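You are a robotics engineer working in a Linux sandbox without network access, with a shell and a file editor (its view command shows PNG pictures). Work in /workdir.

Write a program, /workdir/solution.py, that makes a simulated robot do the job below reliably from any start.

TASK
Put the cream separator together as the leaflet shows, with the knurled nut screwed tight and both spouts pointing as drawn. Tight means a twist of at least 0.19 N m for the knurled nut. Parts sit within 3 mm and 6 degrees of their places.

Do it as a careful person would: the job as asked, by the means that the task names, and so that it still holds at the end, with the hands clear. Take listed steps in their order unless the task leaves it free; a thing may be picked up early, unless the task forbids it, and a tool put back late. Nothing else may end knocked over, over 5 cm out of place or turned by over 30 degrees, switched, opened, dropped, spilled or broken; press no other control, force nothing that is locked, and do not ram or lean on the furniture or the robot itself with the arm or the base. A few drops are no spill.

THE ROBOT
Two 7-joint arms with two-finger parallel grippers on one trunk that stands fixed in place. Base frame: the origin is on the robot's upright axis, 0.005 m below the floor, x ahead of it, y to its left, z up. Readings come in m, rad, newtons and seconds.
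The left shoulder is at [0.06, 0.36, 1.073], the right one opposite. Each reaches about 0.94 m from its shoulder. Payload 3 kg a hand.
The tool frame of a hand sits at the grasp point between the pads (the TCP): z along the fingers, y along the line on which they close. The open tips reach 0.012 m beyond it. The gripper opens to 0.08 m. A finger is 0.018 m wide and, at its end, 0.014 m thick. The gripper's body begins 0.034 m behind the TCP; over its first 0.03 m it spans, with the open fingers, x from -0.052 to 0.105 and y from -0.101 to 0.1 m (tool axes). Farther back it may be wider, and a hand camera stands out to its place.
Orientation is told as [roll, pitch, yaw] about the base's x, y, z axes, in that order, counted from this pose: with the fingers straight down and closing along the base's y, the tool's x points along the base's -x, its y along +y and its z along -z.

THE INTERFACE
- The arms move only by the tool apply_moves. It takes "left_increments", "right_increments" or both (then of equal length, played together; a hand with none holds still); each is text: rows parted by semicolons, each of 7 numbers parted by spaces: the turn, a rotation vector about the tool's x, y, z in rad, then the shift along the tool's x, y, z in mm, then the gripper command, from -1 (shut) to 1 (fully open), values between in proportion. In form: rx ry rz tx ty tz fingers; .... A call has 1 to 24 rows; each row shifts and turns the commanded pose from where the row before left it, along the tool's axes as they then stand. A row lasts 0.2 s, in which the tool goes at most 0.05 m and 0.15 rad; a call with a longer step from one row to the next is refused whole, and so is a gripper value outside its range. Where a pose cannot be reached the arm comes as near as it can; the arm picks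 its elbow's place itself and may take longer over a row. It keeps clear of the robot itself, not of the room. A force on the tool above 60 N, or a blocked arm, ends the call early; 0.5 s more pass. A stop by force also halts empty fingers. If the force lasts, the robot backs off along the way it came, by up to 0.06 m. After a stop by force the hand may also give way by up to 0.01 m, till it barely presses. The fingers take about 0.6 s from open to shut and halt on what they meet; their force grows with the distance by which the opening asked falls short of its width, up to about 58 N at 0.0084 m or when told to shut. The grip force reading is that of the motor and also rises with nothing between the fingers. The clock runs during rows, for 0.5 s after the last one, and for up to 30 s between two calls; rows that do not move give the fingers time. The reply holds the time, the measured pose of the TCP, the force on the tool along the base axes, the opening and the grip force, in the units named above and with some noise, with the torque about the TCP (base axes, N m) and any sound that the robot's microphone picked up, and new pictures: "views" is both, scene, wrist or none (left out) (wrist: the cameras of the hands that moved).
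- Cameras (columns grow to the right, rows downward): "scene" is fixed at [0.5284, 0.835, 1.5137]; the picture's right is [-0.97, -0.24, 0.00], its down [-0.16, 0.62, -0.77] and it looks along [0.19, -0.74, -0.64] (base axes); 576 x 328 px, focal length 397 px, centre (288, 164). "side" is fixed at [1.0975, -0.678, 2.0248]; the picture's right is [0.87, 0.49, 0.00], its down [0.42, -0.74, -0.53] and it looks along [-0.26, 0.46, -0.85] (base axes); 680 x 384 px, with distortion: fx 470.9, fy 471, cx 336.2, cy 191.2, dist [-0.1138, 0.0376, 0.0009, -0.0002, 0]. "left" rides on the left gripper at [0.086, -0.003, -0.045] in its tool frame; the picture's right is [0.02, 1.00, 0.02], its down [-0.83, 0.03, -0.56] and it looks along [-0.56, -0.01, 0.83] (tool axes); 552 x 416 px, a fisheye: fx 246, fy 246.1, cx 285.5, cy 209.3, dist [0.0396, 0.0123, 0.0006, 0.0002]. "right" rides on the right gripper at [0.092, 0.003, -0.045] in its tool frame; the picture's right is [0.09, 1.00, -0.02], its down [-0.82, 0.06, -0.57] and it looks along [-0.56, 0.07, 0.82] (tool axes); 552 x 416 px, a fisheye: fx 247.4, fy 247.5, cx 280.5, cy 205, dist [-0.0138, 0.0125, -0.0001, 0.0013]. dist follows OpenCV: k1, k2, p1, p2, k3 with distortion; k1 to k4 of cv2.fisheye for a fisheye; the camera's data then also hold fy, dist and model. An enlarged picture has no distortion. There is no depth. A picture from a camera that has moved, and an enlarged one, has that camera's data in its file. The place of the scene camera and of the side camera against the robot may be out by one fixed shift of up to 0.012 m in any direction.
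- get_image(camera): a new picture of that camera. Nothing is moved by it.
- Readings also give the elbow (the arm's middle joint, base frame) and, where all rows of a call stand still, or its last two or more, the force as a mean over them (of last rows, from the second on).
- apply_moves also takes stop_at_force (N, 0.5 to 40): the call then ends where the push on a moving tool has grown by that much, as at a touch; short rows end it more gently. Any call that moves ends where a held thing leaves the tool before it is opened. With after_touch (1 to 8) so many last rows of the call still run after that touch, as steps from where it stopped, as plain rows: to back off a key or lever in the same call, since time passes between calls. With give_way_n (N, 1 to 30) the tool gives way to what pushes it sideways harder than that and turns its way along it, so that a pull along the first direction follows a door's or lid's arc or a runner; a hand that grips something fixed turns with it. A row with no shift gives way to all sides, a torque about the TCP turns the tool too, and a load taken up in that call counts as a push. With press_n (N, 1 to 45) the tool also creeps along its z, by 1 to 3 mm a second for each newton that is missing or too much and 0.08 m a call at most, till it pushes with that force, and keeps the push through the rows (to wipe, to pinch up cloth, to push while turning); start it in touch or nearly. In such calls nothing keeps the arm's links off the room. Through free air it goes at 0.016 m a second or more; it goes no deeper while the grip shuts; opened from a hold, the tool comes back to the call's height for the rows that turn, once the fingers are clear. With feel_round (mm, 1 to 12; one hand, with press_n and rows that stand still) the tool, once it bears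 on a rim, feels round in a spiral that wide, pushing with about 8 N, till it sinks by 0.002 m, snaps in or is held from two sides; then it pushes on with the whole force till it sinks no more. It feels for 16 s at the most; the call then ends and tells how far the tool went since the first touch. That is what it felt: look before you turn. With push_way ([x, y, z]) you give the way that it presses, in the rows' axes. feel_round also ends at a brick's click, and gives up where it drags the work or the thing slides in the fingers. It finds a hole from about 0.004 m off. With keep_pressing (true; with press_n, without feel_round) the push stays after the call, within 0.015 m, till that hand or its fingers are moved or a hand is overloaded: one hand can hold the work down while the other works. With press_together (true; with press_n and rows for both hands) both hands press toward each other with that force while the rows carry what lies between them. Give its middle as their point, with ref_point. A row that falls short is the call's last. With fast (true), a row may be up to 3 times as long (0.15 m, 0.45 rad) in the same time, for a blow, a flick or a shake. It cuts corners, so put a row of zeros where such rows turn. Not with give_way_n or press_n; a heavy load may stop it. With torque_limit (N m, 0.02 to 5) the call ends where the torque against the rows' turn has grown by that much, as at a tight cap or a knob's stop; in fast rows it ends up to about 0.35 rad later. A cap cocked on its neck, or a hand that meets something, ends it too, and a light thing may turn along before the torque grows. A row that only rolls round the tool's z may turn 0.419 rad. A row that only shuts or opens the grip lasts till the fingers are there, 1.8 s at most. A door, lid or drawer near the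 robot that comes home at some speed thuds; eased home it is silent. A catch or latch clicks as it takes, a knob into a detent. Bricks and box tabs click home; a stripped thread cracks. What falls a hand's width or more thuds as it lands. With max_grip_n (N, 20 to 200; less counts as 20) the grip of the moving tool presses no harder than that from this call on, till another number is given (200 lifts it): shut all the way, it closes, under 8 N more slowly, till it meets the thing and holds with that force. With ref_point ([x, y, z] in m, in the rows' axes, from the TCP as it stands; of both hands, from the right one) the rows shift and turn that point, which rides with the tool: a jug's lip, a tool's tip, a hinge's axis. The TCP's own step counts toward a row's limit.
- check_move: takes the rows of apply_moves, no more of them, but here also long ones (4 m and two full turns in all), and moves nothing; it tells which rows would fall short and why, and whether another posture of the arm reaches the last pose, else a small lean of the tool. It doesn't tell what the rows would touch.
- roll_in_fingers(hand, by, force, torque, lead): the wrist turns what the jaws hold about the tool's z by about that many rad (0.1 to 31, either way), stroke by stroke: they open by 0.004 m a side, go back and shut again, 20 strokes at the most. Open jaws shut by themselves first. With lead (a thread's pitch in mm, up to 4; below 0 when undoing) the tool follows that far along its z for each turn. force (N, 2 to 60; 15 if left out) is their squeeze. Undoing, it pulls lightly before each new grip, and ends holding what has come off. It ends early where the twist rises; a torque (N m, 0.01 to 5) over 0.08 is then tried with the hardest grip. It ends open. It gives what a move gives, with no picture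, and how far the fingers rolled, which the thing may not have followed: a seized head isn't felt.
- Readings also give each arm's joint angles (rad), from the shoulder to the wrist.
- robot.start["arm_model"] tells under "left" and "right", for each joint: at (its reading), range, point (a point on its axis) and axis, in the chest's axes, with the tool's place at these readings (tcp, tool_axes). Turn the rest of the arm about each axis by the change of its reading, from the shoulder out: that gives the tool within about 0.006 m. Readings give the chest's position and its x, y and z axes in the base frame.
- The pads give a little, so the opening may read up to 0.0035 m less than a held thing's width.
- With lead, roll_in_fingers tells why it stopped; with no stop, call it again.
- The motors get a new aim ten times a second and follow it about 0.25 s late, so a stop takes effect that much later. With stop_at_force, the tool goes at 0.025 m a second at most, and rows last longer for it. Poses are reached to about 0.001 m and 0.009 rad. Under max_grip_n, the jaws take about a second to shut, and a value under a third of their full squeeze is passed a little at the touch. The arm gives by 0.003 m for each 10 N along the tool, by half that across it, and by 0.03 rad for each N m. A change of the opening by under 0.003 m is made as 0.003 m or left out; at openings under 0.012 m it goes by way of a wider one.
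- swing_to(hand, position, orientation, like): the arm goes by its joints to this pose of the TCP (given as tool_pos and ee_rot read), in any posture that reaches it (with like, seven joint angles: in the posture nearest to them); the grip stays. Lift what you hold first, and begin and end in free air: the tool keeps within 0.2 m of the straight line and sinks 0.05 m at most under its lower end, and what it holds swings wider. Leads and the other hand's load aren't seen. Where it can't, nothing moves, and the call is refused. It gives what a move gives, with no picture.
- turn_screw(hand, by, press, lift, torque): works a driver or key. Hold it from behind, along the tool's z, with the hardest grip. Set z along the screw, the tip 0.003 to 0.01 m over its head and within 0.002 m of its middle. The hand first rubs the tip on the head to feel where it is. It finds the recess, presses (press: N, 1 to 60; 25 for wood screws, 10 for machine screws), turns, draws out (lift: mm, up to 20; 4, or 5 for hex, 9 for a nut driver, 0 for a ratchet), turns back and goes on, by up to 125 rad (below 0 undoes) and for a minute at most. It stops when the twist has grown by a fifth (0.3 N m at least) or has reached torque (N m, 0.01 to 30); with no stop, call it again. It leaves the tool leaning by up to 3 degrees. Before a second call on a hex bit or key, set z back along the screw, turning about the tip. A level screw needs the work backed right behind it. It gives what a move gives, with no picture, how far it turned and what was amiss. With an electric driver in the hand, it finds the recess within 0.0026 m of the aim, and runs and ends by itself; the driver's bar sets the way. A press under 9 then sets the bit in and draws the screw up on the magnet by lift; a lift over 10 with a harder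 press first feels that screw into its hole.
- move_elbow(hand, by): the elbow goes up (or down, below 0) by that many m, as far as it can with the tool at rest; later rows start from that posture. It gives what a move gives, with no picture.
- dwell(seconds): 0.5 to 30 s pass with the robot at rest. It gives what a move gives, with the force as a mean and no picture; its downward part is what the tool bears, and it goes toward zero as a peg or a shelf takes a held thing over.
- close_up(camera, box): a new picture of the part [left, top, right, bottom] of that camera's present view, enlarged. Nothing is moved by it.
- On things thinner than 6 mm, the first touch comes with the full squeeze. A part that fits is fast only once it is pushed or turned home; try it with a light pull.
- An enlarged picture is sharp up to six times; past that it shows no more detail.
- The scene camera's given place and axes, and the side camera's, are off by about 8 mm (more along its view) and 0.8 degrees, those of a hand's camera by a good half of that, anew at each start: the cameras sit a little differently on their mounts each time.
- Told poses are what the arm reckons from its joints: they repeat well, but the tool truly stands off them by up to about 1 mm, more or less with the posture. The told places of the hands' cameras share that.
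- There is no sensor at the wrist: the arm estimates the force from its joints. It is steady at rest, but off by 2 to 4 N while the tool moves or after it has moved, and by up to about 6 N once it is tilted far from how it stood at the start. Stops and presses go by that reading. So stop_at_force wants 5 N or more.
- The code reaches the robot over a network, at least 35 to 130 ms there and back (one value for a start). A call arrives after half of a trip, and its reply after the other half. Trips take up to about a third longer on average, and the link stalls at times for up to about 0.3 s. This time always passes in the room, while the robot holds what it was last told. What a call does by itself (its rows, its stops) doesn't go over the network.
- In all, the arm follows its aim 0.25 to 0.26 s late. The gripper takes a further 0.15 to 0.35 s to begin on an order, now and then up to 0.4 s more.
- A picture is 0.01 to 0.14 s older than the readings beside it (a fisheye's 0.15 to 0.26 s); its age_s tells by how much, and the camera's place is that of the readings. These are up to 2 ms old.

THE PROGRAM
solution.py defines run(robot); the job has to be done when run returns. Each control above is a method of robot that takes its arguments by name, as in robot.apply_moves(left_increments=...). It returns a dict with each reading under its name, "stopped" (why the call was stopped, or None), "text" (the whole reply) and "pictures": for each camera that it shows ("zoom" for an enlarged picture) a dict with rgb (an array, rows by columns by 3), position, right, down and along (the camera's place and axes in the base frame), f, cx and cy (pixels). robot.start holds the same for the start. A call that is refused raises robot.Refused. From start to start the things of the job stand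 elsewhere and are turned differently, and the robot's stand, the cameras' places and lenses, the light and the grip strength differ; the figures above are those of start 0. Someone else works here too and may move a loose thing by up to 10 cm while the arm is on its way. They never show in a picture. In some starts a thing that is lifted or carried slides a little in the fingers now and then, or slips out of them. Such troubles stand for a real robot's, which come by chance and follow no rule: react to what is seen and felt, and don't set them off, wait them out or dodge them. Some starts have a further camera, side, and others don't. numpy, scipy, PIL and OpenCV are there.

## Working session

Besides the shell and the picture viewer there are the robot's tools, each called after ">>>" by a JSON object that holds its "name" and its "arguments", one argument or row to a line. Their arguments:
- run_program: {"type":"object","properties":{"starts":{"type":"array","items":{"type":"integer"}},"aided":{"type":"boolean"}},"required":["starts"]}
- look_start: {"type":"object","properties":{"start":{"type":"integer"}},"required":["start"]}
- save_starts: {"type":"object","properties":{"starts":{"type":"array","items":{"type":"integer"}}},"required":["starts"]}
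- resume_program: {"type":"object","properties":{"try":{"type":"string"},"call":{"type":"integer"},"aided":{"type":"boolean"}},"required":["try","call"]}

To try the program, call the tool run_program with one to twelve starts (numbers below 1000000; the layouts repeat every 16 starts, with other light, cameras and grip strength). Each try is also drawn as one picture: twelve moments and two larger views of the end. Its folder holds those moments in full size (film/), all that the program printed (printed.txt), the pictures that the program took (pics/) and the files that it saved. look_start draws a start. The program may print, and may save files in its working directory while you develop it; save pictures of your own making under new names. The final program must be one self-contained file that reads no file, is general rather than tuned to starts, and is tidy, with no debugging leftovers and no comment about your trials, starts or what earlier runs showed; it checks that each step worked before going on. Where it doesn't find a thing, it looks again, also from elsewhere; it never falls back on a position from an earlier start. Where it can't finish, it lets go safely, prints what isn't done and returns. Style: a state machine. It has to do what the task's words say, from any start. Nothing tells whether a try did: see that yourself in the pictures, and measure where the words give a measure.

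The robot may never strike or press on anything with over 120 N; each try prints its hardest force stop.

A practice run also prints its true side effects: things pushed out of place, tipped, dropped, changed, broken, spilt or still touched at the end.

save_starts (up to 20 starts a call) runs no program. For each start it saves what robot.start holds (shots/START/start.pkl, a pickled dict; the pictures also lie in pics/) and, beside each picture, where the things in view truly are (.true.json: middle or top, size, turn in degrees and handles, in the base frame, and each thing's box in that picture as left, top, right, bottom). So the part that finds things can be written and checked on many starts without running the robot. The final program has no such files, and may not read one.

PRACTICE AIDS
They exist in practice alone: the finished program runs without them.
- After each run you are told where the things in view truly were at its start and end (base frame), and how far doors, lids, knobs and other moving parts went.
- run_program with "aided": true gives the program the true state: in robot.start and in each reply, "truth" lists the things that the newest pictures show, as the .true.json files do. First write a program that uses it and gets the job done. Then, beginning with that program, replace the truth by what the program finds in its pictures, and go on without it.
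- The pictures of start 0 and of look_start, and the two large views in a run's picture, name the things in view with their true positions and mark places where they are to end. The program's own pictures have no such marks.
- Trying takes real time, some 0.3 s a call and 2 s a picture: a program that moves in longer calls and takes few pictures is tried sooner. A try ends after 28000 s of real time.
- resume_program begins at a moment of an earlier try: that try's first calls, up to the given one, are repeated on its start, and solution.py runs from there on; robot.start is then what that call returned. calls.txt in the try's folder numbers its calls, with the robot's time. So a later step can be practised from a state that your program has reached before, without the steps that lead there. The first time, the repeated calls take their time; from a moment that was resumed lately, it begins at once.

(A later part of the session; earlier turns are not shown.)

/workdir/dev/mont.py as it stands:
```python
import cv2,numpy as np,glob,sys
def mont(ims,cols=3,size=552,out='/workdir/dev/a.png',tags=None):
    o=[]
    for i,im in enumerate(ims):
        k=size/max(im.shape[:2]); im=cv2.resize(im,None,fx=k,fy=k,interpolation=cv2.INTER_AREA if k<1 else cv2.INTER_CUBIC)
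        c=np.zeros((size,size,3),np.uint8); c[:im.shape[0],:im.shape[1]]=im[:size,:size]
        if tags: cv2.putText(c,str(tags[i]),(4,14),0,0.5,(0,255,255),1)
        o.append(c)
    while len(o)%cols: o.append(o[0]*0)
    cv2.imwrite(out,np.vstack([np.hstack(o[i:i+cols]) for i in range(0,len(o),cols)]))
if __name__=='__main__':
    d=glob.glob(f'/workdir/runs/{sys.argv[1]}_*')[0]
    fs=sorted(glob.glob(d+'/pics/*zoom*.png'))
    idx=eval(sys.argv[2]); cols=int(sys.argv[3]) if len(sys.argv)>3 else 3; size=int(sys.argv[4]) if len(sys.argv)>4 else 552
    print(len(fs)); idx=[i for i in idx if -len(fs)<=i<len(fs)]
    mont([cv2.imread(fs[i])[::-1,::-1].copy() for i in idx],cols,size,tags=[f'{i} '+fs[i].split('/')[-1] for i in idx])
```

```bash
cd /workdir/dev; cat src/20_shapes.py; cat build.py debug.py lg.py show.py x7.py sub.py
```

```text
# ---------------------------------------------------------------------------------------------
# Drawings of the parts (millimetres, z up from the foot, at nominal size)
# ---------------------------------------------------------------------------------------------

def circle(radius, z, rounding=0.0, y=0.0):
    """Samples of a circular edge, as rows of point, tangent and the edge's own radius."""
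    count = int(np.clip(2.2 * radius, 20, 72))
    angle = np.arange(count) * 2 * np.pi / count
    cos, sin, zero = np.cos(angle), np.sin(angle), np.zeros(count)
    return np.stack([radius * cos, radius * sin + y, zero + z, -sin, cos, zero, zero + rounding], 1)


def line(start, end, rounding=0.0):
    """Samples of a straight edge; with a rounding, of the two sides of a rod."""
    start, end = np.array(start, float), np.array(end, float)
    count = int(np.clip(np.linalg.norm(end - start) / 2, 4, 16))
    points = start + (np.arange(count)[:, None] + 0.5) / count * (end - start)
    return np.hstack([points, np.tile([*unit(end - start), rounding], (count, 1))])


def rounded_box(low, high, rounding):
    corners = grid(*zip(np.add(low, rounding), np.subtract(high, rounding)))
    return [line(a, b, rounding) for a, b in product(corners, corners)
            if (a != b).sum() == 1 and (b >= a).all()]


def channel(top):
    """The edges of a spout's open channel, which runs along x."""
    walls = [line((60, y, top), (123, y, top - 6.8), 1.2) for y in (-9.7, 9.7)]
    return walls + [line((60, y, top - 13), (123, y, top - 19.8)) for y in (-10.9, 10.9)]


def lip(shoulder):
    """The stepped rim that the next part fits over: its profile and its edges."""
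    profile = [(57.5, 0), (53.8, 0), (53.8, 3.6), (52.1, 6), (49.2, 6)]
    profile = [(r, shoulder + z) for r, z in profile]
    return profile, [circle(*profile[i]) for i in (0, 3, 4)]


@dataclass(eq=False)
class Hold:
    """Where the fingers take a part."""
    z: float                        # the fingertips' place along its axis
    width: float
    radius: float = 0.0             # above 0: too wide for the jaws, taken by its wall
    angle: float = 0.0              # from where the hand comes: 0 is from the part's top


def lying(z, width):
    return Hold(z, width, 0.0, np.pi / 2)


def upturned(z, width, radius=0.0):
    return Hold(z, width, radius, np.pi)


@dataclass(eq=False)
class Shape:
    name: str
    colour: str
    profile: list                   # the turned body's section, as (radius, z)
    edges: list                     # what shows as an edge in a picture
    face: tuple                     # a circle (radius, z) on which the colour shows from above
    holds: list = field(default_factory=list)   # the first is the one that it is put on by
    boxes: list = field(default_factory=list)   # what stands out of the turned body
    period: float = 0.0             # above 0: its heading matters, and repeats after this angle
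    lean: float = 0.75              # how far the hand may lean when it holds the part

    @property
    def hold(self):
        return self.holds[0]

    @cached_property
    def samples(self):
        return np.vstack(self.edges)

    @cached_property
    def hull(self):
        """Points that span it."""
        points = [circle(r, z)[::3, :3] for r, z in self.profile]
        points += [grid(np.linspace(low[0], high[0], 5), (low[1], high[1]), (low[2] - 4, high[2]))
                   for low, high in self.boxes]
        return np.vstack(points)

    @cached_property
    def radius(self):
        return max(r for r, _ in self.profile)

    @cached_property
    def height(self):
        return max([z for _, z in self.profile] + [high[2] for _, high in self.boxes])

    @cached_property
    def extent(self):
        """The radius of a ball round its middle that holds all its edges."""
        return np.linalg.norm(self.samples[:, :3] - UP * self.height / 2, axis=1).max()

    @cached_property
    def section(self):
        """The profile as a mask of ten cells a millimetre, made slightly thinner."""
        mask = np.zeros((int(10 * self.height) + 20, int(10 * self.radius) + 10), np.uint8)
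        cv2.fillPoly(mask, [np.round(10 * np.add(self.profile, (0, 1))).astype(np.int32)], 1)
        return cv2.erode(mask, np.ones((7, 7), np.uint8)) > 0

    def contains(self, points):
        rows, columns = self.section.shape
        row = np.clip(10 * points[..., 2] + 10.5, 0, rows - 1).astype(int)
        column = np.clip(10 * np.hypot(points[..., 0], points[..., 1]) + 0.5, 0, columns - 1)
        inside = self.section[row, column.astype(int)]
        for low, high in self.boxes:
            core = np.clip(points, np.add(low, 3), np.subtract(high, 3))
            inside |= np.linalg.norm(points - core, axis=-1) < 2.8
        return inside


def make_shapes():
    base_lip, base_rim = lip(66)
    milk_lip, milk_rim = lip(46)
    cream_lip, cream_rim = lip(30)
    chamber_lip, chamber_rim = lip(40)
    handle = (-20, -5.9, 66.1), (20, 5.9, 82)
    skirt = upturned(7, 3, 56)
    return [
        Shape("base", "red",
              [(0, 0), (70, 0), (70, 8), (63, 14), *base_lip, (49, 66), (12, 66), (12, 70.5),
               (5, 72), (5, 84), (3, 88), (0, 88)],
              [*base_rim, circle(49, 66), circle(12, 70.5), circle(70, 8), circle(70, 0)], (30, 66)),
        Shape("bowl bottom", "grey",
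              [(0, 0), (33, 0), (33, 17.4), (29.9, 17.4), (29.9, 8.4), (24, 8.4), (14, 21), (10, 21),
               (10, 72.4), (8.8, 74), (5.8, 74), (5.8, 30), (0, 30)],
              [circle(5.8, 74), circle(8.8, 74), circle(33, 17.4), circle(29.9, 17.4),
               circle(24, 8.4), line((0, 0, 26), (0, 0, 70), 10)],
              (19, 14), [Hold(37, 20), lying(29, 20), upturned(12, 66)]),
        Shape("rubber ring", "red", [(25, 0), (29.4, 0), (29.4, 3.6), (25, 3.6)],
              [circle(25, 3.6), circle(29.4, 3.6), circle(25, 0), circle(29.4, 0)],
              (27.2, 3.6), [Hold(-1.5, 4.4, 26.6)]),
        Shape("cone disc", "grey", [(24, 0), (24, 3), (14, 16), (10.4, 16), (10.4, 13), (14, 13)],
              [circle(14, 16), circle(10.4, 16), circle(24, 3), circle(24, 0)],
              (12.2, 16), [Hold(-3, 48), upturned(7, 48)]),
        Shape("top disc", "red",
              [(24, 0), (24, 3), (14, 16), (14, 29), (10.4, 29), (10.4, 13), (14, 13)],
              [circle(14, 29), circle(10.4, 29), circle(24, 3), circle(24, 0), circle(14, 16)],
              (12.2, 29), [Hold(17.5, 28), lying(1.5, 48), upturned(7, 48)]),
        Shape("bowl hood", "grey",
              [(26, 0), (29, 0), (29, 18), (18, 34), (18, 50), (10.3, 50), (10.3, 46), (15, 46),
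               (15, 33), (26, 17)],
              [circle(18, 50), circle(10.3, 50), circle(29, 18), circle(18, 34)],
              (14, 50), [Hold(35.5, 36), lying(9, 58), upturned(12, 58)]),
        Shape("knurled nut", "yellow", [(10.2, 0), (16.8, 0), (16.8, 12), (10.2, 12)],
              [circle(10.2, 12), circle(16.8, 12), circle(16.8, 0)],
              (13.5, 12), [Hold(2, 33.6), lying(1, 33.6)]),
        Shape("milk spout", "blue",
              [(54.5, 0), (57.5, 0), *milk_lip, (49.2, 44), (54, 44), (54, 14), (38, 33), (35, 31),
               (54.5, 8)],
              [*milk_rim, circle(38, 33), circle(35, 31), circle(57.5, 0), *channel(35)],
              (53, 50), [Hold(41.5, 8.5, 53.2), skirt], [((57, -11, 16), (125, 11, 26))], 2 * np.pi),
        Shape("cream spout", "yellow",
              [(54.5, 0), (57.5, 0), *cream_lip, (49.2, 28), (54, 28), (54, 11), (20.5, 20.9),
               (20.5, 17.9), (54.5, 8)],
              [*cream_rim, circle(20.5, 20.9), circle(57.5, 0), *channel(28)],
              (53, 34), [Hold(21, 8.5, 53.2), skirt], [((57, -11, 9), (125, 11, 19))], 2 * np.pi),
        Shape("float chamber", "grey",
              [(54.5, 0), (57.5, 0), *chamber_lip, (49.4, 38), (30.9, 24), (30.9, 13), (3.8, 13),
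               (3.8, 9), (54.5, 9)],
              [*chamber_rim, circle(49.4, 38), circle(30.9, 24), circle(3.8, 13)],
              (40, 31), [Hold(41, 4.8, 51.4), skirt]),
        Shape("float", "grey",
              [(0, 0), (26, 0), (26, 10.5), (24.5, 12), (7, 16), (7, 29), (6, 30), (0, 30)],
              [circle(25.85, 11.3), circle(6.95, 29.3), circle(25.9, 2.4), circle(6.9, 16)],
              (17, 13.5), [Hold(17.5, 14), upturned(9, 52)], lean=0.45),
        Shape("milk tank", "grey",
              [(54.5, 0), (57.5, 0), (57.5, 12), (85, 48), (85, 78), (82, 78), (81.6, 49.2),
               (53.5, 12.3), (12, 12.3), (12, 29.5), (7.8, 29.5), (6.4, 26), (6.4, 8), (54.5, 8)],
              [circle(83.5, 77.2, 2), circle(81.4, 49.2), circle(53.5, 12.3), circle(12, 29.5),
               circle(7.8, 29.5), circle(85, 48)], (68, 30), [Hold(56, 3.5, 83.5), skirt]),
        Shape("tap plug", "red",
              [(0, 0), (4.5, 0), (5.8, 2), (5.8, 26), (9.4, 26), (9.4, 30), (4.8, 31), (4.8, 68),
               (0, 68)],
              [*rounded_box(*handle, 3), line((0, 0, 32), (0, 0, 65), 4.8), circle(9.4, 30),
               circle(9.4, 26.2), line((0, 0, 4), (0, 0, 24), 5.8), circle(5.85, 2.2)],
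              (3, 82), [Hold(64, 12), lying(42, 9.6)], [handle], np.pi, 0.375),
    ]


BASE, BOWL, RING, DISC, TOP_DISC, HOOD, NUT, MILK, CREAM, CHAMBER, FLOAT, TANK, PLUG = make_shapes()
BOLTS = Shape("bolt heads", "grey", BASE.profile, [circle(4.6, 7, y=y) for y in (-77, 77)], (30, 66),
              period=np.pi)
HOLDER = Shape("plug holder", "pale", [(6.6, 0), (12.5, 0), (12.5, 27), (6.6, 27)],
               [circle(6.6, 27), circle(12.5, 27), line((0, 0, 2), (0, 0, 25), 12.5)], (9.5, 27))
PLAN = Shape("leaflet's view from above", "red", [(0, 0), (86.5, 0), (0, 0.1)],
             [circle(86.5, 0), circle(81.5, 0),
              *(line((x, 0, 0), (x, y, 0)) for x in (-6.7, 6.7) for y in (-20, 20))],
             (3, 0), period=np.pi)


@dataclass(eq=False)
class Body:
    """A shape at a pose; size is the length in metres of one millimetre of its drawing."""
    shape: Shape
    pose: np.ndarray
    size: float
    match: float = 0.0              # how well the pictures bore it out, up to about 1

    @property
    def drawing(self):
        """Takes points of the drawing to the base frame."""
        return self.pose @ np.diag([self.size] * 3 + [1.0])

    @property
    def middle(self):
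        return apply(self.drawing, UP * self.shape.height / 2)

    @property
    def radius(self):
        return self.shape.radius * self.size

    @property
    def extent(self):
        return self.shape.extent * self.size

    @property
    def hull(self):
        """Points that span it, in its own frame."""
        return self.shape.hull * self.size

    @property
    def bottom(self):
        return apply(self.pose, self.hull)[:, 2].min()

    @property
    def top(self):
        return apply(self.pose, self.hull)[:, 2].max()

    def at(self, pose, match=0.0):
        return Body(self.shape, pose, self.size, match)

    def hides(self, points, eye):
        """Which of the points it hides from the eye."""
        to_drawing = inverse(self.drawing)
        points, eye = apply(to_drawing, points), apply(to_drawing, eye)
        rays = unit(eye - points)
        reach = np.hypot(self.shape.extent, self.shape.height / 2)
        nearest = ((UP * self.shape.height / 2 - points) * rays).sum(1)
        along = np.maximum(nearest[:, None] + steps(reach, 0.8), 0.0)
        return self.shape.contains(points[:, None] + along[..., None] * rays[:, None]).any(1)


def finger_edges():
    """The edges of the wide open fingers that the hand's camera sees, in the tool frame."""
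    ends = [((8.33, 49.47, -4.5), (8.33, 49.47, 8)), ((8.33, 54.36, -4.5), (8.33, 54.36, 7)),
            ((8.93, 56.2, -7), (10, 64.4, -21)), ((10, 66.47, -24), (10, 66.47, -32)),
            ((-8.33, 41, -5.66), (-8.33, 47, -5.66)), ((7.32, 41, 10.8), (7.32, 53, 10.8)),
            ((-8.93, 48.47, -7), (-10, 55.9, -20))]
    return [line(*np.multiply(pair, (1, side, 1))) for pair in ends for side in (-1, 1)]


FINGERS = Shape("fingers", "grey", [(0, 0), (70, 0), (0, 0.1)], finger_edges(), (0, 0))
TIP = 0.0123                        # the fingertips stand this far beyond the TCP


def finger_boxes(opening):
    """The fingers and the gripper's body, as (low corner, high corner) in the tool frame."""
    boxes = [((-0.022, -0.103, -0.105), (0.022, 0.103, -0.034))]
    for side in (-1, 1):
        for inner, outer, back, front in ((0, 0.0145, -0.006, TIP), (0.009, 0.021, -0.016, -0.005),
                                          (0.011, 0.028, -0.036, -0.015)):
            near, far = sorted(side * (opening / 2 + y) for y in (inner, outer))
            half = 0.009 if inner == 0 else 0.011
            boxes.append(((-half, near, back), (half, far, front)))
    return boxes


"""build.py [final] [stop=EXPR] [resume=RUNDIR:CALL] [exp=FILE] [verbose]"""
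import sys,glob,pickle,base64
A=dict((a.split('=',1)+[1])[:2] for a in sys.argv[1:])
s=''.join(open(f).read() for f in sorted(glob.glob('/workdir/dev/src/*.py')))
if 'final' not in A:
    res=None
    if 'resume' in A:
        d,n=A['resume'].split(':'); res=base64.b64encode(pickle.load(open(f'/workdir/runs/{d}/snaps.pkl','rb'))[int(n)]).decode()
    s+=f"\nSTOP={A.get('stop')!r}\nSKIP={A.get('skip')!r}\nRESUME={res!r}\nVERBOSE={'verbose' in A}\n"+open('/workdir/dev/debug.py').read()
    if 'exp' in A: s+=open(A['exp']).read()
compile(s,'solution.py','exec'); open('/workdir/solution.py','w').write(s)


# ======================= development layer =======================
import pickle, time, traceback
np.set_printoptions(suppress=True, precision=1, linewidth=200)
LOG = []
def log(*a): LOG.append(' '.join(str(x) for x in a))
class Spy:
    def __init__(s, robot): s.r = robot; s.start = robot.start; s.Refused = robot.Refused; s.n = 0; s.truth = list(robot.start.get('truth') or []); s.last = []; s.clock = 0
    def __getattr__(s, name):
        def call(**kw):
            s.n += 1
            r = getattr(s.r, name)(**kw)
            s.clock = r.get('clock', s.clock)
            if r.get('pictures'): s.last = r.get('truth') or []
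            extra = [l for l in r['text'].split('\n') if not l.startswith(('clock', 'left_', 'right_', 'chest', 'left joints', 'right joints')) and 'of its own' not in l and 'stops so far' not in l and l.strip()]
            side = kw.get('hand') or ('left' if 'left_increments' in kw else 'right' if 'right_increments' in kw else None)
            opts = {k: v for k, v in kw.items() if 'increments' not in k}
            if side and (extra or opts or VERBOSE):
                log('      #%d %s' % (s.n, name if name != 'apply_moves' else ''), opts, np.array(r[side + '_tool_pos']) * 1e3, 'F', r[side + '_wrist_force'], 'Tz', r[side + '_torque'][2], 'o', r[side + '_opening'], r[side + '_grip_force'],
                    ' | '.join(extra).replace('the force on the tool changed by as much as was asked; the commanded pose now lies on the row\'s line, as far along as the tool got', 'touch'))
            elif extra and name == 'dwell': log('      #%d dwell' % s.n, extra)
            return r
        return call
def desc(b): return '%s %s h%.1f t%.1f m%.2f' % (b.shape.name, place_of(b.pose) * 1e3, np.degrees(heading_of(b.pose)), np.degrees(tilt_of(b.pose)), b.match)
def true(spy, b):
    c = [t for t in spy.last if t['name'] == b.shape.name]
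    if not c: return ''
    t = min(c, key=lambda t: np.linalg.norm(np.array(t['centre']) - b.middle)); C = np.array(t['centre'])
    if 'spout' in t['name']: C = C - 33.8 * b.size * np.array([np.cos(np.radians(t['yaw'])), np.sin(np.radians(t['yaw'])), b.pose[2, 0]])
    return 'TRUE-seen %s yaw %s tilt %s z %s' % ((C - b.middle) * 1e3, t.get('yaw'), t.get('tilt'), t.get('foot_top_z', t.get('top_z')))
VIEWS = []; SNAPS = {}; CUR = {}
_look = Hand.look
def look(self, *a, **k):
    v = _look(self, *a, **k); job = CUR['job']
    v.rec = dict(n=self.robot.n, picture=dict(v.picture, rgb=None), tool=v.tool, mount=self.mount, opening=self.opening, side=self.side, state=CUR['state'], truth=self.robot.last, size=job.size, table=job.table, fits=[],
                 built=[(b.shape.name, b.pose.copy()) for b in job.built], part=job.part and (job.part.shape.name, job.part.pose.copy()), held=job.grip and job.grip.held.copy())
    VIEWS.append(v.rec); return v
Hand.look = look
_refine = refine
def refine(views, body, leeway, others=(), *a, **k):
    b = _refine(views, body, leeway, others, *a, **k)
    for v in views:
        if hasattr(v, 'rec'): v.rec['fits'].append((b.shape.name, b.pose.copy(), b.size, b.match, [(o.shape.name, o.pose.copy()) for o in others]))
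    if not CUR.get('quiet') and CUR['state'] not in ('survey', 'find_base', 'look_for', 'measure_base') and (CUR['state'] != 'read_leaflet' or a and len(a[0]) == 4): log('    fit#%d' % CUR['job'].robot.n, len(views), desc(b), true(CUR['job'].robot, b))
    return b
_hunt = hunt
def hunt(view, body, leeway, frame, others=()):
    CUR['quiet'] = 1; b = _hunt(view, body, leeway, frame, others); CUR['quiet'] = 0
    view.rec['fits'][-6:] = [(b.shape.name, b.pose.copy(), b.size, b.match, [(o.shape.name, o.pose.copy()) for o in others])]
    log('    fit#%d' % CUR['job'].robot.n, 1, desc(b), true(CUR['job'].robot, b)); return b
_locate = locate
def locate(views, guesses, others=()):
    CUR['quiet'] = 1; b = _locate(views, guesses, others); CUR['quiet'] = 0
    for v in views: v.rec['fits'] = [(b.shape.name, b.pose.copy(), b.size, b.match, [])]
    log('    locate#%d' % CUR['job'].robot.n, len(guesses), 'first %.2f' % guesses[0].match, desc(b), true(CUR['job'].robot, b)); return b
_cal = calibrate
def calibrate(sightings, mount, base):
    m, b, e = _cal(sightings, mount, base)
    log('    cal', place_of(inverse(mount) @ m) * 1e3, turn_of(inverse(mount) @ m) * 1e3, place_of(b.pose) * 1e3, 's %.4f err %.2f' % (b.size * 1e3, e), np.array([100 * x.match for _, x in sightings], int)); return m, b, e
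ALL = {s.name: s for s in globals().copy().values() if isinstance(s, Shape)}
class P(pickle.Pickler):
    def persistent_id(s, o):
        if isinstance(o, Shape): return ('shape', o.name)
        if isinstance(o, Step): return ('step', STEPS.index(o))
        if isinstance(o, Spy): return ('spy', 0)
        if isinstance(o, np.ndarray) and o.size > 50000: return ('arr', o.shape)
def run(robot):
    import io, base64
    spy = Spy(robot); t0 = time.time()
    if RESUME:
        class U(pickle.Unpickler):
            def persistent_load(s, k): return ALL[k[1]] if k[0] == 'shape' else STEPS[k[1]] if k[0] == 'step' else spy if k[0] == 'spy' else np.zeros(k[1], np.uint8) if k[0] == 'arr' else globals()[k[1]]
        job, name, spy.n = U(io.BytesIO(base64.b64decode(RESUME))).load()
    else:
        job = Assembly(spy); name = None
        T = {t['name']: t for t in spy.truth}
        if 'drying board' in T: log('true scale %.3f table %.3f' % (T['drying board']['size'][0] / .3, T['drying board']['foot_top_z'][0]))
    CUR['job'] = job
    adv = Assembly.advance
    class P2(P):
        def persistent_id(s, o): return ('cls', o.__name__) if isinstance(o, type) and globals().get(o.__name__) is o else P.persistent_id(s, o)
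    def dump(self, name):
        f = io.BytesIO(); P2(f).dump((self, name, spy.n)); SNAPS.setdefault(spy.n, f.getvalue())
    CUR['dump'] = dump
    def advance(self, state):
        CUR['state'] = state.__name__
        if SKIP and state.__name__ == 'choose': self.todo = [s for s in self.todo if s.shape not in eval(SKIP)]
        dump(self, state.__name__)
        if STOP and eval(STOP, globals(), dict(job=self, state=state.__name__, done=len(STEPS) - len(self.todo))): return None
        log('@%d t%.0f r%.0f %s %s %s' % (spy.n, spy.clock, time.time() - t0, state.__name__, self.todo[0].shape.name if self.todo else '', self.hand.side))
        nxt = adv(self, state)
        if state.__name__ == 'read_leaflet': log('    drawn', np.degrees(list(self.drawn.values())))
        if state.__name__ == 'look_for' and self.part: log('    ', desc(self.part), true(spy, self.part))
        if state.__name__ == 'survey':
            spy.last, keep = spy.truth, spy.last
            for b in self.loose: log('    ', desc(b), true(spy, b))
        if state.__name__ == 'find_base' and self.built: log('    ', desc(self.built[0]), self.size)
        if state.__name__ == 'measure_base': log('    heading %.1f' % np.degrees(self.heading))
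        if state.__name__ == 'choose' and self.grip and self.todo and self.part and nxt == self.approach:
            g = self.grip; l, y = lean_and_yaw(g.tool)
            log('    grip', self.part.shape.name, g.hand.side, 'yaw %.0f lean %.2f reach %.3f room %.3f' % (np.degrees(y), np.linalg.norm(l), g.hand.spare_reach(g.tool), g.hand.room(g.tool, g.opening, self.obstacles(self.part)[1:])))
        if state.__name__ == 'take': CUR['held'] = self.grip.held.copy()
        if state.__name__ == 'line_up' and 'held' in CUR:
            log('    in hand: shift', (place_of(self.grip.held) - place_of(CUR['held'])) * 1e3, 'turn', np.degrees(turn_of(self.grip.held @ inverse(CUR['held']))))
        return nxt
    Assembly.advance = advance
    import builtins
    globals()['print'] = lambda *a, **k: (log('PRINT', *a), builtins.print(*a, **k))
    try:
        if 'experiment' in globals(): CUR['state'] = 'exp'; experiment(job, spy)
        elif name:
            state = getattr(job, name)
            while state: state = job.advance(state)
        else: job.run()
    except Exception: log(traceback.format_exc()); builtins.print(traceback.format_exc()[-700:])
    builtins.print('done %d, real %.0f s' % (len(STEPS) - len(job.todo), time.time() - t0))
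    open('log.txt', 'w').write('\n'.join(LOG) + '\n'); pickle.dump(VIEWS, open('views.pkl', 'wb')); pickle.dump(SNAPS, open('snaps.pkl', 'wb'))
"""lg.py RUN FROM_PATTERN [lines] : condensed log"""
import sys,re
L=open(f'/workdir/runs/{sys.argv[1]}/log.txt').read().split('\n')
i=next((i for i,l in enumerate(L) if re.search(sys.argv[2],l)),0); out=[]
for l in L[i:]:
    l=re.sub(r' +',' ',l).replace("{'stop_at_force': 6.0}",'feel').replace("{'stop_at_force': 8}",'feel8').replace("{'max_grip_n': 200}",'jaw').replace('TRUE-seen','T')
    l=re.sub(r", 'push_way': \[[^]]*\]",'',l).replace("{'stop_at_force': 6}",'feel').replace("{'stop_at_force': 25}",'rise').replace("{'max_grip_n': 40}",'jaw40')
    l=re.sub(r'stopped in row \d+ \(\w+ hand\): ','',l)
    m=re.match(r' fit(#\d+) \d ([a-z ]+).* m(-?[\d.]+)',l)
    if m and out and out[-1][0]==m.group(1,2):
        if float(m[3])>=out[-1][1] or ' 2 ' in l[:14]: out[-1]=(m.group(1,2),float(m[3]),l)
        continue
    out.append((m.group(1,2) if m else None,float(m[3]) if m else 0,l))
for o in out[:int(sys.argv[3]) if len(sys.argv)>3 else 60]: print(o[2][:200])
"""show.py RUN "call numbers" cols size [raw] : pictures of those looks with the last fit drawn"""
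import sys,glob,pickle,cv2,numpy as np,json,os
from mont import mont
G={}
exec(''.join(open(f).read() for f in sorted(glob.glob('/workdir/dev/src/*.py'))).replace('@dataclass','@dataclass'),sys.modules['__main__'].__dict__ if __name__=='__main__' else globals())
ALL={s.name:s for s in list(globals().values()) if isinstance(s,Shape)}
def load(run):
    d=sorted(glob.glob(f'/workdir/runs/{run.rstrip("/")}*'))[0]; V=pickle.load(open(d+'/views.pkl','rb'))
    fs=sorted(glob.glob(d+'/pics/*.json'),key=lambda f:int(os.path.basename(f).split('_')[0])); J=[json.load(open(f)) for f in fs]; k=0
    for r in V:
        p=r['picture']
        for i in range(k,len(fs)):
            j=J[i]
            if np.allclose(j['position'],p['position'],atol=2e-5) and abs(j['f']-p['f'])<0.01 and abs(j['cx']-p['cx'])<0.01: r['file']=fs[i][:-4]+'png'; k=i+1; break
    return V
def view_of(r):
    return View(dict(r['picture'],rgb=cv2.imread(r['file'])[...,::-1].copy()),r['tool'],r['mount'],r['opening'])
def draw(v,bodies,others=()):
    im=v.picture['rgb'][...,::-1].copy()
    for b in bodies:
        for p in v.pixels(outline(v,b,others)[0]): cv2.circle(im,tuple(int(x*16) for x in p),16,(0,255,0),-1,cv2.LINE_AA,4)
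    return im[::-1,::-1].copy()
if __name__=='__main__':
    V=load(sys.argv[1]); ns=eval(sys.argv[2]); ims=[];tags=[]
    for r in V:
        if r['n'] in ns and 'file' in r:
            v=view_of(r); bs=[];ot=[]
            if r['fits'] and 'raw' not in sys.argv:
                f=r['fits'][-1]; bs=[Body(ALL[f[0]],f[1],f[2])]; ot=[Body(ALL[n],p,f[2]) for n,p in f[4]]
            ims.append(draw(v,bs,ot)); tags.append('%d %s'%(r['n'],r['state']))
    mont(ims,int(sys.argv[3]),int(sys.argv[4]),tags=tags)

def tr(spy, names):
    return ' | '.join('%s %s t%s z%s' % (t['name'], np.array(t['centre'])*1e3, t.get('tilt'), t.get('foot_top_z')) for t in spy.last if t['name'] in names)
def experiment(job, spy):
    global VERBOSE
    hand = job.hand
    def st(tag):
        hand.look(place_of(hand.pose @ job.grip.held), 0.03)
        log(tag, 'foot %.1f' % job.foot_height(), place_of(hand.pose @ job.grip.held)*1e3, 'rot', turn_of(hand.pose @ inverse(job.tool_at(200)))*1e3, tr(spy, ('tap plug', 'milk tank')))
    hand.settle(job.tool_at(264), place_of(job.grip.held))
    hand.feel_to(job.tool_at(184), 6); st('touch')
    out=[]
    for i in range(24):
        hand.move(shift(z=-0.0025) @ hand.aim); out.append('%.1f:%.0f(%.0f,%.0f)' % (job.foot_height(), hand.force[2], *hand.force[:2]))
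        if hand.force[2] > 52: break
    log(*out[:12]); log(*out[12:]); st('end'); out=[]
    while hand.force[2] > 4:
        hand.move(shift(z=0.0003*hand.force[2]) @ hand.aim); out.append('%.1f:%.0f(%.0f,%.0f)' % (job.foot_height(), hand.force[2], *hand.force[:2]))
    log(*out); st('eased')
    job.release(0.024); st('open')
    hand.rise(0.05); st('up')
def sub(f,a,b,n=1):
    import glob
    f=glob.glob('/workdir/dev/src/%s*'%f)[0] if f[0].isdigit() else f
    s=open(f).read(); assert s.count(a)>=1,('missing',a); assert n==0 or s.count(a)==n,('count',s.count(a),a); open(f,'w').write(s.replace(a,b))
```

```bash
cd /workdir/dev; cp -r src src_v7; python3 build.py; cat summ.py; cat last.sh
```

```text
import json,glob,pickle
for s in range(16):
    T={}
    for f in glob.glob(f'shots/{s}/pics/*.true.json'):
        for t in json.load(open(f))['things']:
            T[(t['name'],tuple(t.get('centre',t.get('top',[]))))]=t
    d=pickle.load(open(f'shots/{s}/start.pkl','rb'))
    print('== start',s,d['left_tool_pos'],d['right_tool_pos'],list(d['pictures']), [ (p['rgb'].shape, p['f'], p.get('model')) for p in d['pictures'].values()])
    for k in sorted(T):
        t=T[k]; print('  ',t['name'],t.get('centre'),t.get('size'),t.get('yaw'),t.get('tilt'),t.get('foot_top_z',t.get('top_z')))
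#!/bin/bash
# last.sh N idx cols size : tail of newest log and montage
d=$(ls -d /workdir/runs/* | tail -1); echo $d; tail -n ${1:-30} $d/log.txt | cut -c1-${W:-210}
[ -n "$2" ] && python3 /workdir/dev/mont.py $(basename $d | cut -d_ -f1) "$2" ${3:-3} ${4:-420}
exit 0
```

>>> {"name": "run_program", "arguments": {
  "starts": [29],
  "aided": true
}}

```text
start 29: the program ran to its end; ended at 1010 s after 500 calls; force stops 0; side effects: none; picture: runs/051_start29/film.png
truly, at the start (base frame, m): bowl bottom middle [0.832, -0.195, 0.784], turned -113.0 degrees; rubber ring middle [0.643, -0.306, 0.767]; cone disc middle [0.589, -0.217, 0.774], turned 134.0 degrees; cone disc middle [0.573, -0.29, 0.774], turned -57.0 degrees; cone disc middle [0.557, -0.364, 0.774], turned -20.0 degrees; cone disc middle [0.542, -0.438, 0.774], turned 21.0 degrees; top disc middle [0.66, -0.232, 0.78], turned 90.0 degrees; bowl hood middle [0.581, -0.034, 0.772], turned -114.0 degrees; milk spout middle [0.677, 0.244, 0.773], turned -108.0 degrees; cream spout middle [0.847, -0.361, 0.765], turned 99.0 degrees; float chamber middle [0.826, 0.019, 0.77], turned -72.0 degrees; float middle [0.675, 0.011, 0.762], turned -101.0 degrees; milk tank middle [0.883, 0.248, 0.786], turned -95.0 degrees; tap plug middle [0.597, -0.439, 0.798], turned -40.0 degrees; knurled nut middle [0.612, -0.362, 0.763], turned -90.0 degrees; drying board middle [0.601, -0.335, 0.765], turned -102.0 degrees
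truly, at the end (base frame, m): bowl bottom middle [0.706, -0.087, 0.856], turned -107.0 degrees; rubber ring middle [0.706, -0.088, 0.829]; cone disc middle [0.706, -0.087, 0.838], turned 137.0 degrees; cone disc middle [0.706, -0.087, 0.842], turned -43.0 degrees; cone disc middle [0.706, -0.087, 0.846], turned -13.0 degrees; cone disc middle [0.706, -0.087, 0.851], turned 47.0 degrees; top disc middle [0.706, -0.087, 0.862], turned 77.0 degrees; bowl hood middle [0.705, -0.087, 0.855], turned -126.0 degrees; milk spout middle [0.693, -0.056, 0.839], turned 112.0 degrees; cream spout middle [0.685, -0.114, 0.878], turned -128.0 degrees; float chamber middle [0.706, -0.087, 0.913], turned -79.0 degrees; float middle [0.706, -0.087, 0.918], turned -108.0 degrees; milk tank middle [0.706, -0.087, 0.969], turned -117.0 degrees; tap plug middle [0.706, -0.087, 0.975], turned -97.0 degrees; knurled nut middle [0.706, -0.087, 0.888], turned -131.0 degrees
done 15, real 1201 s
```

```bash
cd /workdir/dev; ls ../runs | tail -3; grep -E "^@|PRINT|grip " ../runs/051_start29/log.txt | cut -c1-110 | grep -vE "approach|line_up|let_go|carry| take | lower " | head -70
```

```text
049_start33
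050_start33
051_start29
@0 t0 r0 find_base bowl bottom right
@3 t9 r7 measure_base bowl bottom right
@21 t34 r32 read_leaflet bowl bottom right
@25 t41 r38 measure_base bowl bottom right
@46 t77 r69 survey bowl bottom left
@119 t258 r209 map_board bowl bottom right
@119 t258 r209 choose bowl bottom right
    grip bowl bottom right yaw 160 lean 0.07 reach 0.021 room 0.028
@140 t295 r237 check bowl bottom right
@142 t298 r240 choose rubber ring right
    grip rubber ring right yaw 25 lean 0.00 reach 0.200 room 0.007
@153 t317 r272 lay_ring rubber ring right
@162 t331 r300 check rubber ring right
@164 t333 r303 choose cone disc right
    grip cone disc right yaw 33 lean 0.00 reach 0.245 room 0.014
@182 t361 r329 check cone disc right
@184 t363 r332 choose cone disc right
    grip cone disc right yaw -50 lean 0.00 reach 0.275 room 0.012
@205 t396 r362 check cone disc right
@207 t398 r364 choose cone disc right
    grip cone disc right yaw 138 lean 0.00 reach 0.295 room 0.010
@224 t430 r392 check cone disc right
@228 t436 r398 choose cone disc right
    grip cone disc right yaw 138 lean 0.30 reach 0.343 room 0.009
@245 t468 r426 check cone disc right
@249 t476 r432 choose top disc right
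    grip top disc right yaw 85 lean 0.00 reach 0.184 room 0.009
@268 t507 r466 check top disc right
@270 t508 r468 choose bowl hood right
    grip bowl hood right yaw -155 lean 0.00 reach 0.183 room 0.014
@291 t543 r504 check bowl hood right
@293 t547 r507 choose knurled nut right
    grip knurled nut right yaw 33 lean 0.00 reach 0.241 room 0.010
@310 t575 r560 screw knurled nut right
@317 t679 r829 check knurled nut right
@319 t680 r832 choose milk spout right
    grip float right yaw -57 lean 0.22 reach 0.077 room 0.013
@328 t698 r845 set_down milk spout right
@332 t706 r850 choose milk spout right
    grip milk spout left yaw 40 lean 0.00 reach 0.124 room 0.024
@349 t749 r888 check milk spout left
@351 t751 r891 choose cream spout left
    grip cream spout right yaw -27 lean 0.00 reach 0.025 room 0.063
@369 t791 r922 check cream spout right
@371 t793 r925 choose float chamber right
    grip float chamber left yaw -117 lean 0.00 reach 0.011 room 0.025
@390 t831 r954 check float chamber left
@392 t833 r957 choose float left
    grip float right yaw -50 lean 0.00 reach 0.056 room 0.013
@416 t878 r991 check float right
@420 t884 r997 choose milk tank right
    grip milk tank left yaw -140 lean 0.00 reach 0.029 room 0.089
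@440 t925 r1035 check milk tank left
@444 t932 r1044 choose tap plug left
    grip tap plug right yaw 140 lean 0.00 reach 0.258 room 0.045
@463 t972 r1081 press_home tap plug right
@497 t1002 r1195 check tap plug right
@499 t1004 r1198 choose  right
@499 t1004 r1198 finish  right
```

```bash
cd /workdir/dev; python3 lg.py 051_start29 "survey" 42; python3 lg.py 051_start29 "lower tap plug" 30
```

```text
@46 t77 r69 survey bowl bottom left
 locate#67 1 first 0.67 float [675.5 10.9 746.5] h0.8 t0.4 m0.68 T [-0.3 0.1 0.5] yaw -101.0 tilt 0 z [0.747, 0.777]
 locate#71 1 first 0.66 rubber ring [ 642.6 -306.1 766.2] h-0.1 t0.2 m0.75 T [ 0.4 0.1 -1. ] yaw None tilt None z 0.769
 locate#75 1 first 0.65 tap plug [ 648.4 -341.4 775.9] h76.4 t3.7 m0.14 T [ -50.7 -100.2 -19. ] yaw -40.0 tilt 0 z [0.757, 0.839]
 locate#79 1 first 0.61 bowl bottom [ 832.1 -195.3 746.7] h-2.6 t0.1 m0.76 T [-0.2 0.3 0.1] yaw -113.0 tilt 0 z [0.747, 0.821]
 locate#83 1 first 0.56 tap plug [ 597.5 -438.8 756.8] h140.5 t0.2 m0.62 T [-0.4 -0.1 -0. ] yaw -40.0 tilt 0 z [0.757, 0.839]
 locate#89 1 first 0.45 plug holder [1047.4 115. 742. ] h-1.0 t1.7 m0.34 
 locate#93 1 first 0.40 plug holder [670.7 601. 788.7] h2.4 t4.1 m0.12 
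 locate#97 1 first 0.39 plug holder [603.7 623.5 738.7] h8.0 t0.7 m0.24 
 locate#102 1 first 0.39 plug holder [1114.4 152.4 766.2] h0.5 t5.5 m0.14 
 locate#106 1 first 0.39 plug holder [604. 623.6 735.5] h4.7 t3.9 m0.23 
 locate#110 1 first 0.38 plug holder [520.8 213. 725.1] h-4.5 t6.0 m0.14 
 locate#114 1 first 0.37 plug holder [971.6 579.5 762.2] h-0.9 t4.9 m0.14 
 locate#119 1 first 0.37 plug holder [ 614.6 -454. 755.8] h-0.7 t3.9 m0.51 
 cone disc [ 541.4 -438. 766.1] h0.0 t0.0 m0.90 T [ 0.6 0. -0.2] yaw 21.0 tilt 0 z [0.766, 0.782]
 cone disc [ 557.3 -364.2 766.1] h0.0 t0.0 m0.86 T [-0.3 0.2 -0.2] yaw -20.0 tilt 0 z [0.766, 0.782]
 knurled nut [ 611.7 -362.5 757.1] h0.0 t0.0 m0.84 T [ 0.3 0.5 -0.1] yaw -90.0 tilt 0 z [0.757, 0.769]
 cone disc [ 589.2 -216. 766.1] h0.0 t0.0 m0.83 T [-0.2 -1. -0.2] yaw 134.0 tilt 0 z [0.766, 0.782]
 cone disc [ 573.4 -289.9 766.1] h0.0 t0.0 m0.82 T [-0.4 -0.1 -0.2] yaw -57.0 tilt 0 z [0.766, 0.782]
 top disc [ 660.2 -231.5 766.1] h0.0 t0.0 m0.81 T [-0.2 -0.5 -0.7] yaw 90.0 tilt 0 z [0.766, 0.795]
 bowl hood [581.5 -34.3 747. ] h0.0 t0.0 m0.78 T [-0.5 0.3 -0.2] yaw -114.0 tilt 0 z [0.747, 0.797]
 milk spout [687.8 275.7 747. ] h-107.5 t0.0 m0.77 T [-0.3 0.7 -0.2] yaw -108.0 tilt 0 z [0.747, 0.799]
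 milk tank [884.4 246.8 747. ] h0.0 t0.0 m0.76 T [-1.4 1.2 -0.2] yaw -95.0 tilt 0 z [0.747, 0.825]
 float chamber [826.9 18. 747. ] h0.0 t0.0 m0.75 T [-0.9 1. -0.1] yaw -72.0 tilt 0 z [0.747, 0.793]
 cream spout [ 852.2 -394.7 747. ] h98.7 t0.0 m0.71 T [ 0.1 0.1 -0.1] yaw 99.0 tilt 0 z [0.747, 0.783]
 float [675.4 10.9 746.4] h0.8 t0.0 m0.67 T [-0.4 0.1 0.5] yaw -101.0 tilt 0 z [0.747, 0.777]
 rubber ring [ 642.6 -306.1 766.2] h-0.1 t0.0 m0.75 T [ 0.4 0.1 -1. ] yaw None tilt None z 0.769
 bowl bottom [ 832.1 -195.3 746.7] h-2.6 t0.0 m0.76 T [-0.1 0.3 0.1] yaw -113.0 tilt 0 z [0.747, 0.821]
 tap plug [ 597.3 -439. 756.8] h140.4 t0.0 m0.61 T [-0.3 -0. -0. ] yaw -40.0 tilt 0 z [0.757, 0.839]
 plug holder [ 614.6 -454. 755.8] h-0.7 t3.9 m0.51 
@119 t258 r209 map_board bowl bottom right
@119 t258 r209 choose bowl bottom right
 grip bowl bottom right yaw 160 lean 0.07 reach 0.021 room 0.028
@119 t258 r210 approach bowl bottom right
 fit#122 1 bowl bottom [ 832.4 -195.3 746.9] h-2.6 t0.0 m0.71 T [-0.4 0.3 -0.1] yaw -113.0 tilt 0 z [0.747, 0.821]
 fit#124 2 bowl bottom [ 832.6 -195.5 747. ] h-2.6 t0.0 m0.57 T [-0.6 0.5 -0.2] yaw -113.0 tilt 0 z [0.747, 0.821]
@124 t270 r217 take bowl bottom right
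 #127 feel8 [ 833.3 -196.1 797.5] F [1.2, -0.7, -0.3] Tz -0.03 o 0.0363 0.0 
 #128 jaw40 [ 833.4 -196.1 797.4] F [0.9, -0.8, 0.0] Tz -0.08 o 0.0201 36.5 
 #129 rise [ 833.7 -195.9 827.6] F [0.3, -0.8, -3.0] Tz -0.03 o 0.0201 37.1 
@129 t278 r223 carry bowl bottom right
@130 t281 r225 line_up bowl bottom right
@458 t961 r1069 lower tap plug right
 #463 feel [ 707. -86.7 1031.8] F [0.3, 0.1, 1.4] Tz -0.07 o 0.012 45.9 touch
@463 t972 r1081 press_home tap plug right
@495 t998 r1192 let_go tap plug right
 #496 jaw [ 706.4 -87.2 1009.4] F [1.2, 0.7, 0.1] Tz -0.02 o 0.024 0.0 
 #497 rise [ 706.4 -87.5 1060.2] F [-0.7, 1.2, -2.5] Tz -0.12 o 0.024 0.1 
@497 t1002 r1195 check tap plug right
 fit#499 1 tap plug [706.1 -86.4 933.8] h83.2 t0.2 m0.77 T [-0.3 -0.7 0. ] yaw -97.0 tilt 0 z [0.934, 1.017]
@499 t1004 r1198 choose right
@499 t1004 r1198 finish right
```

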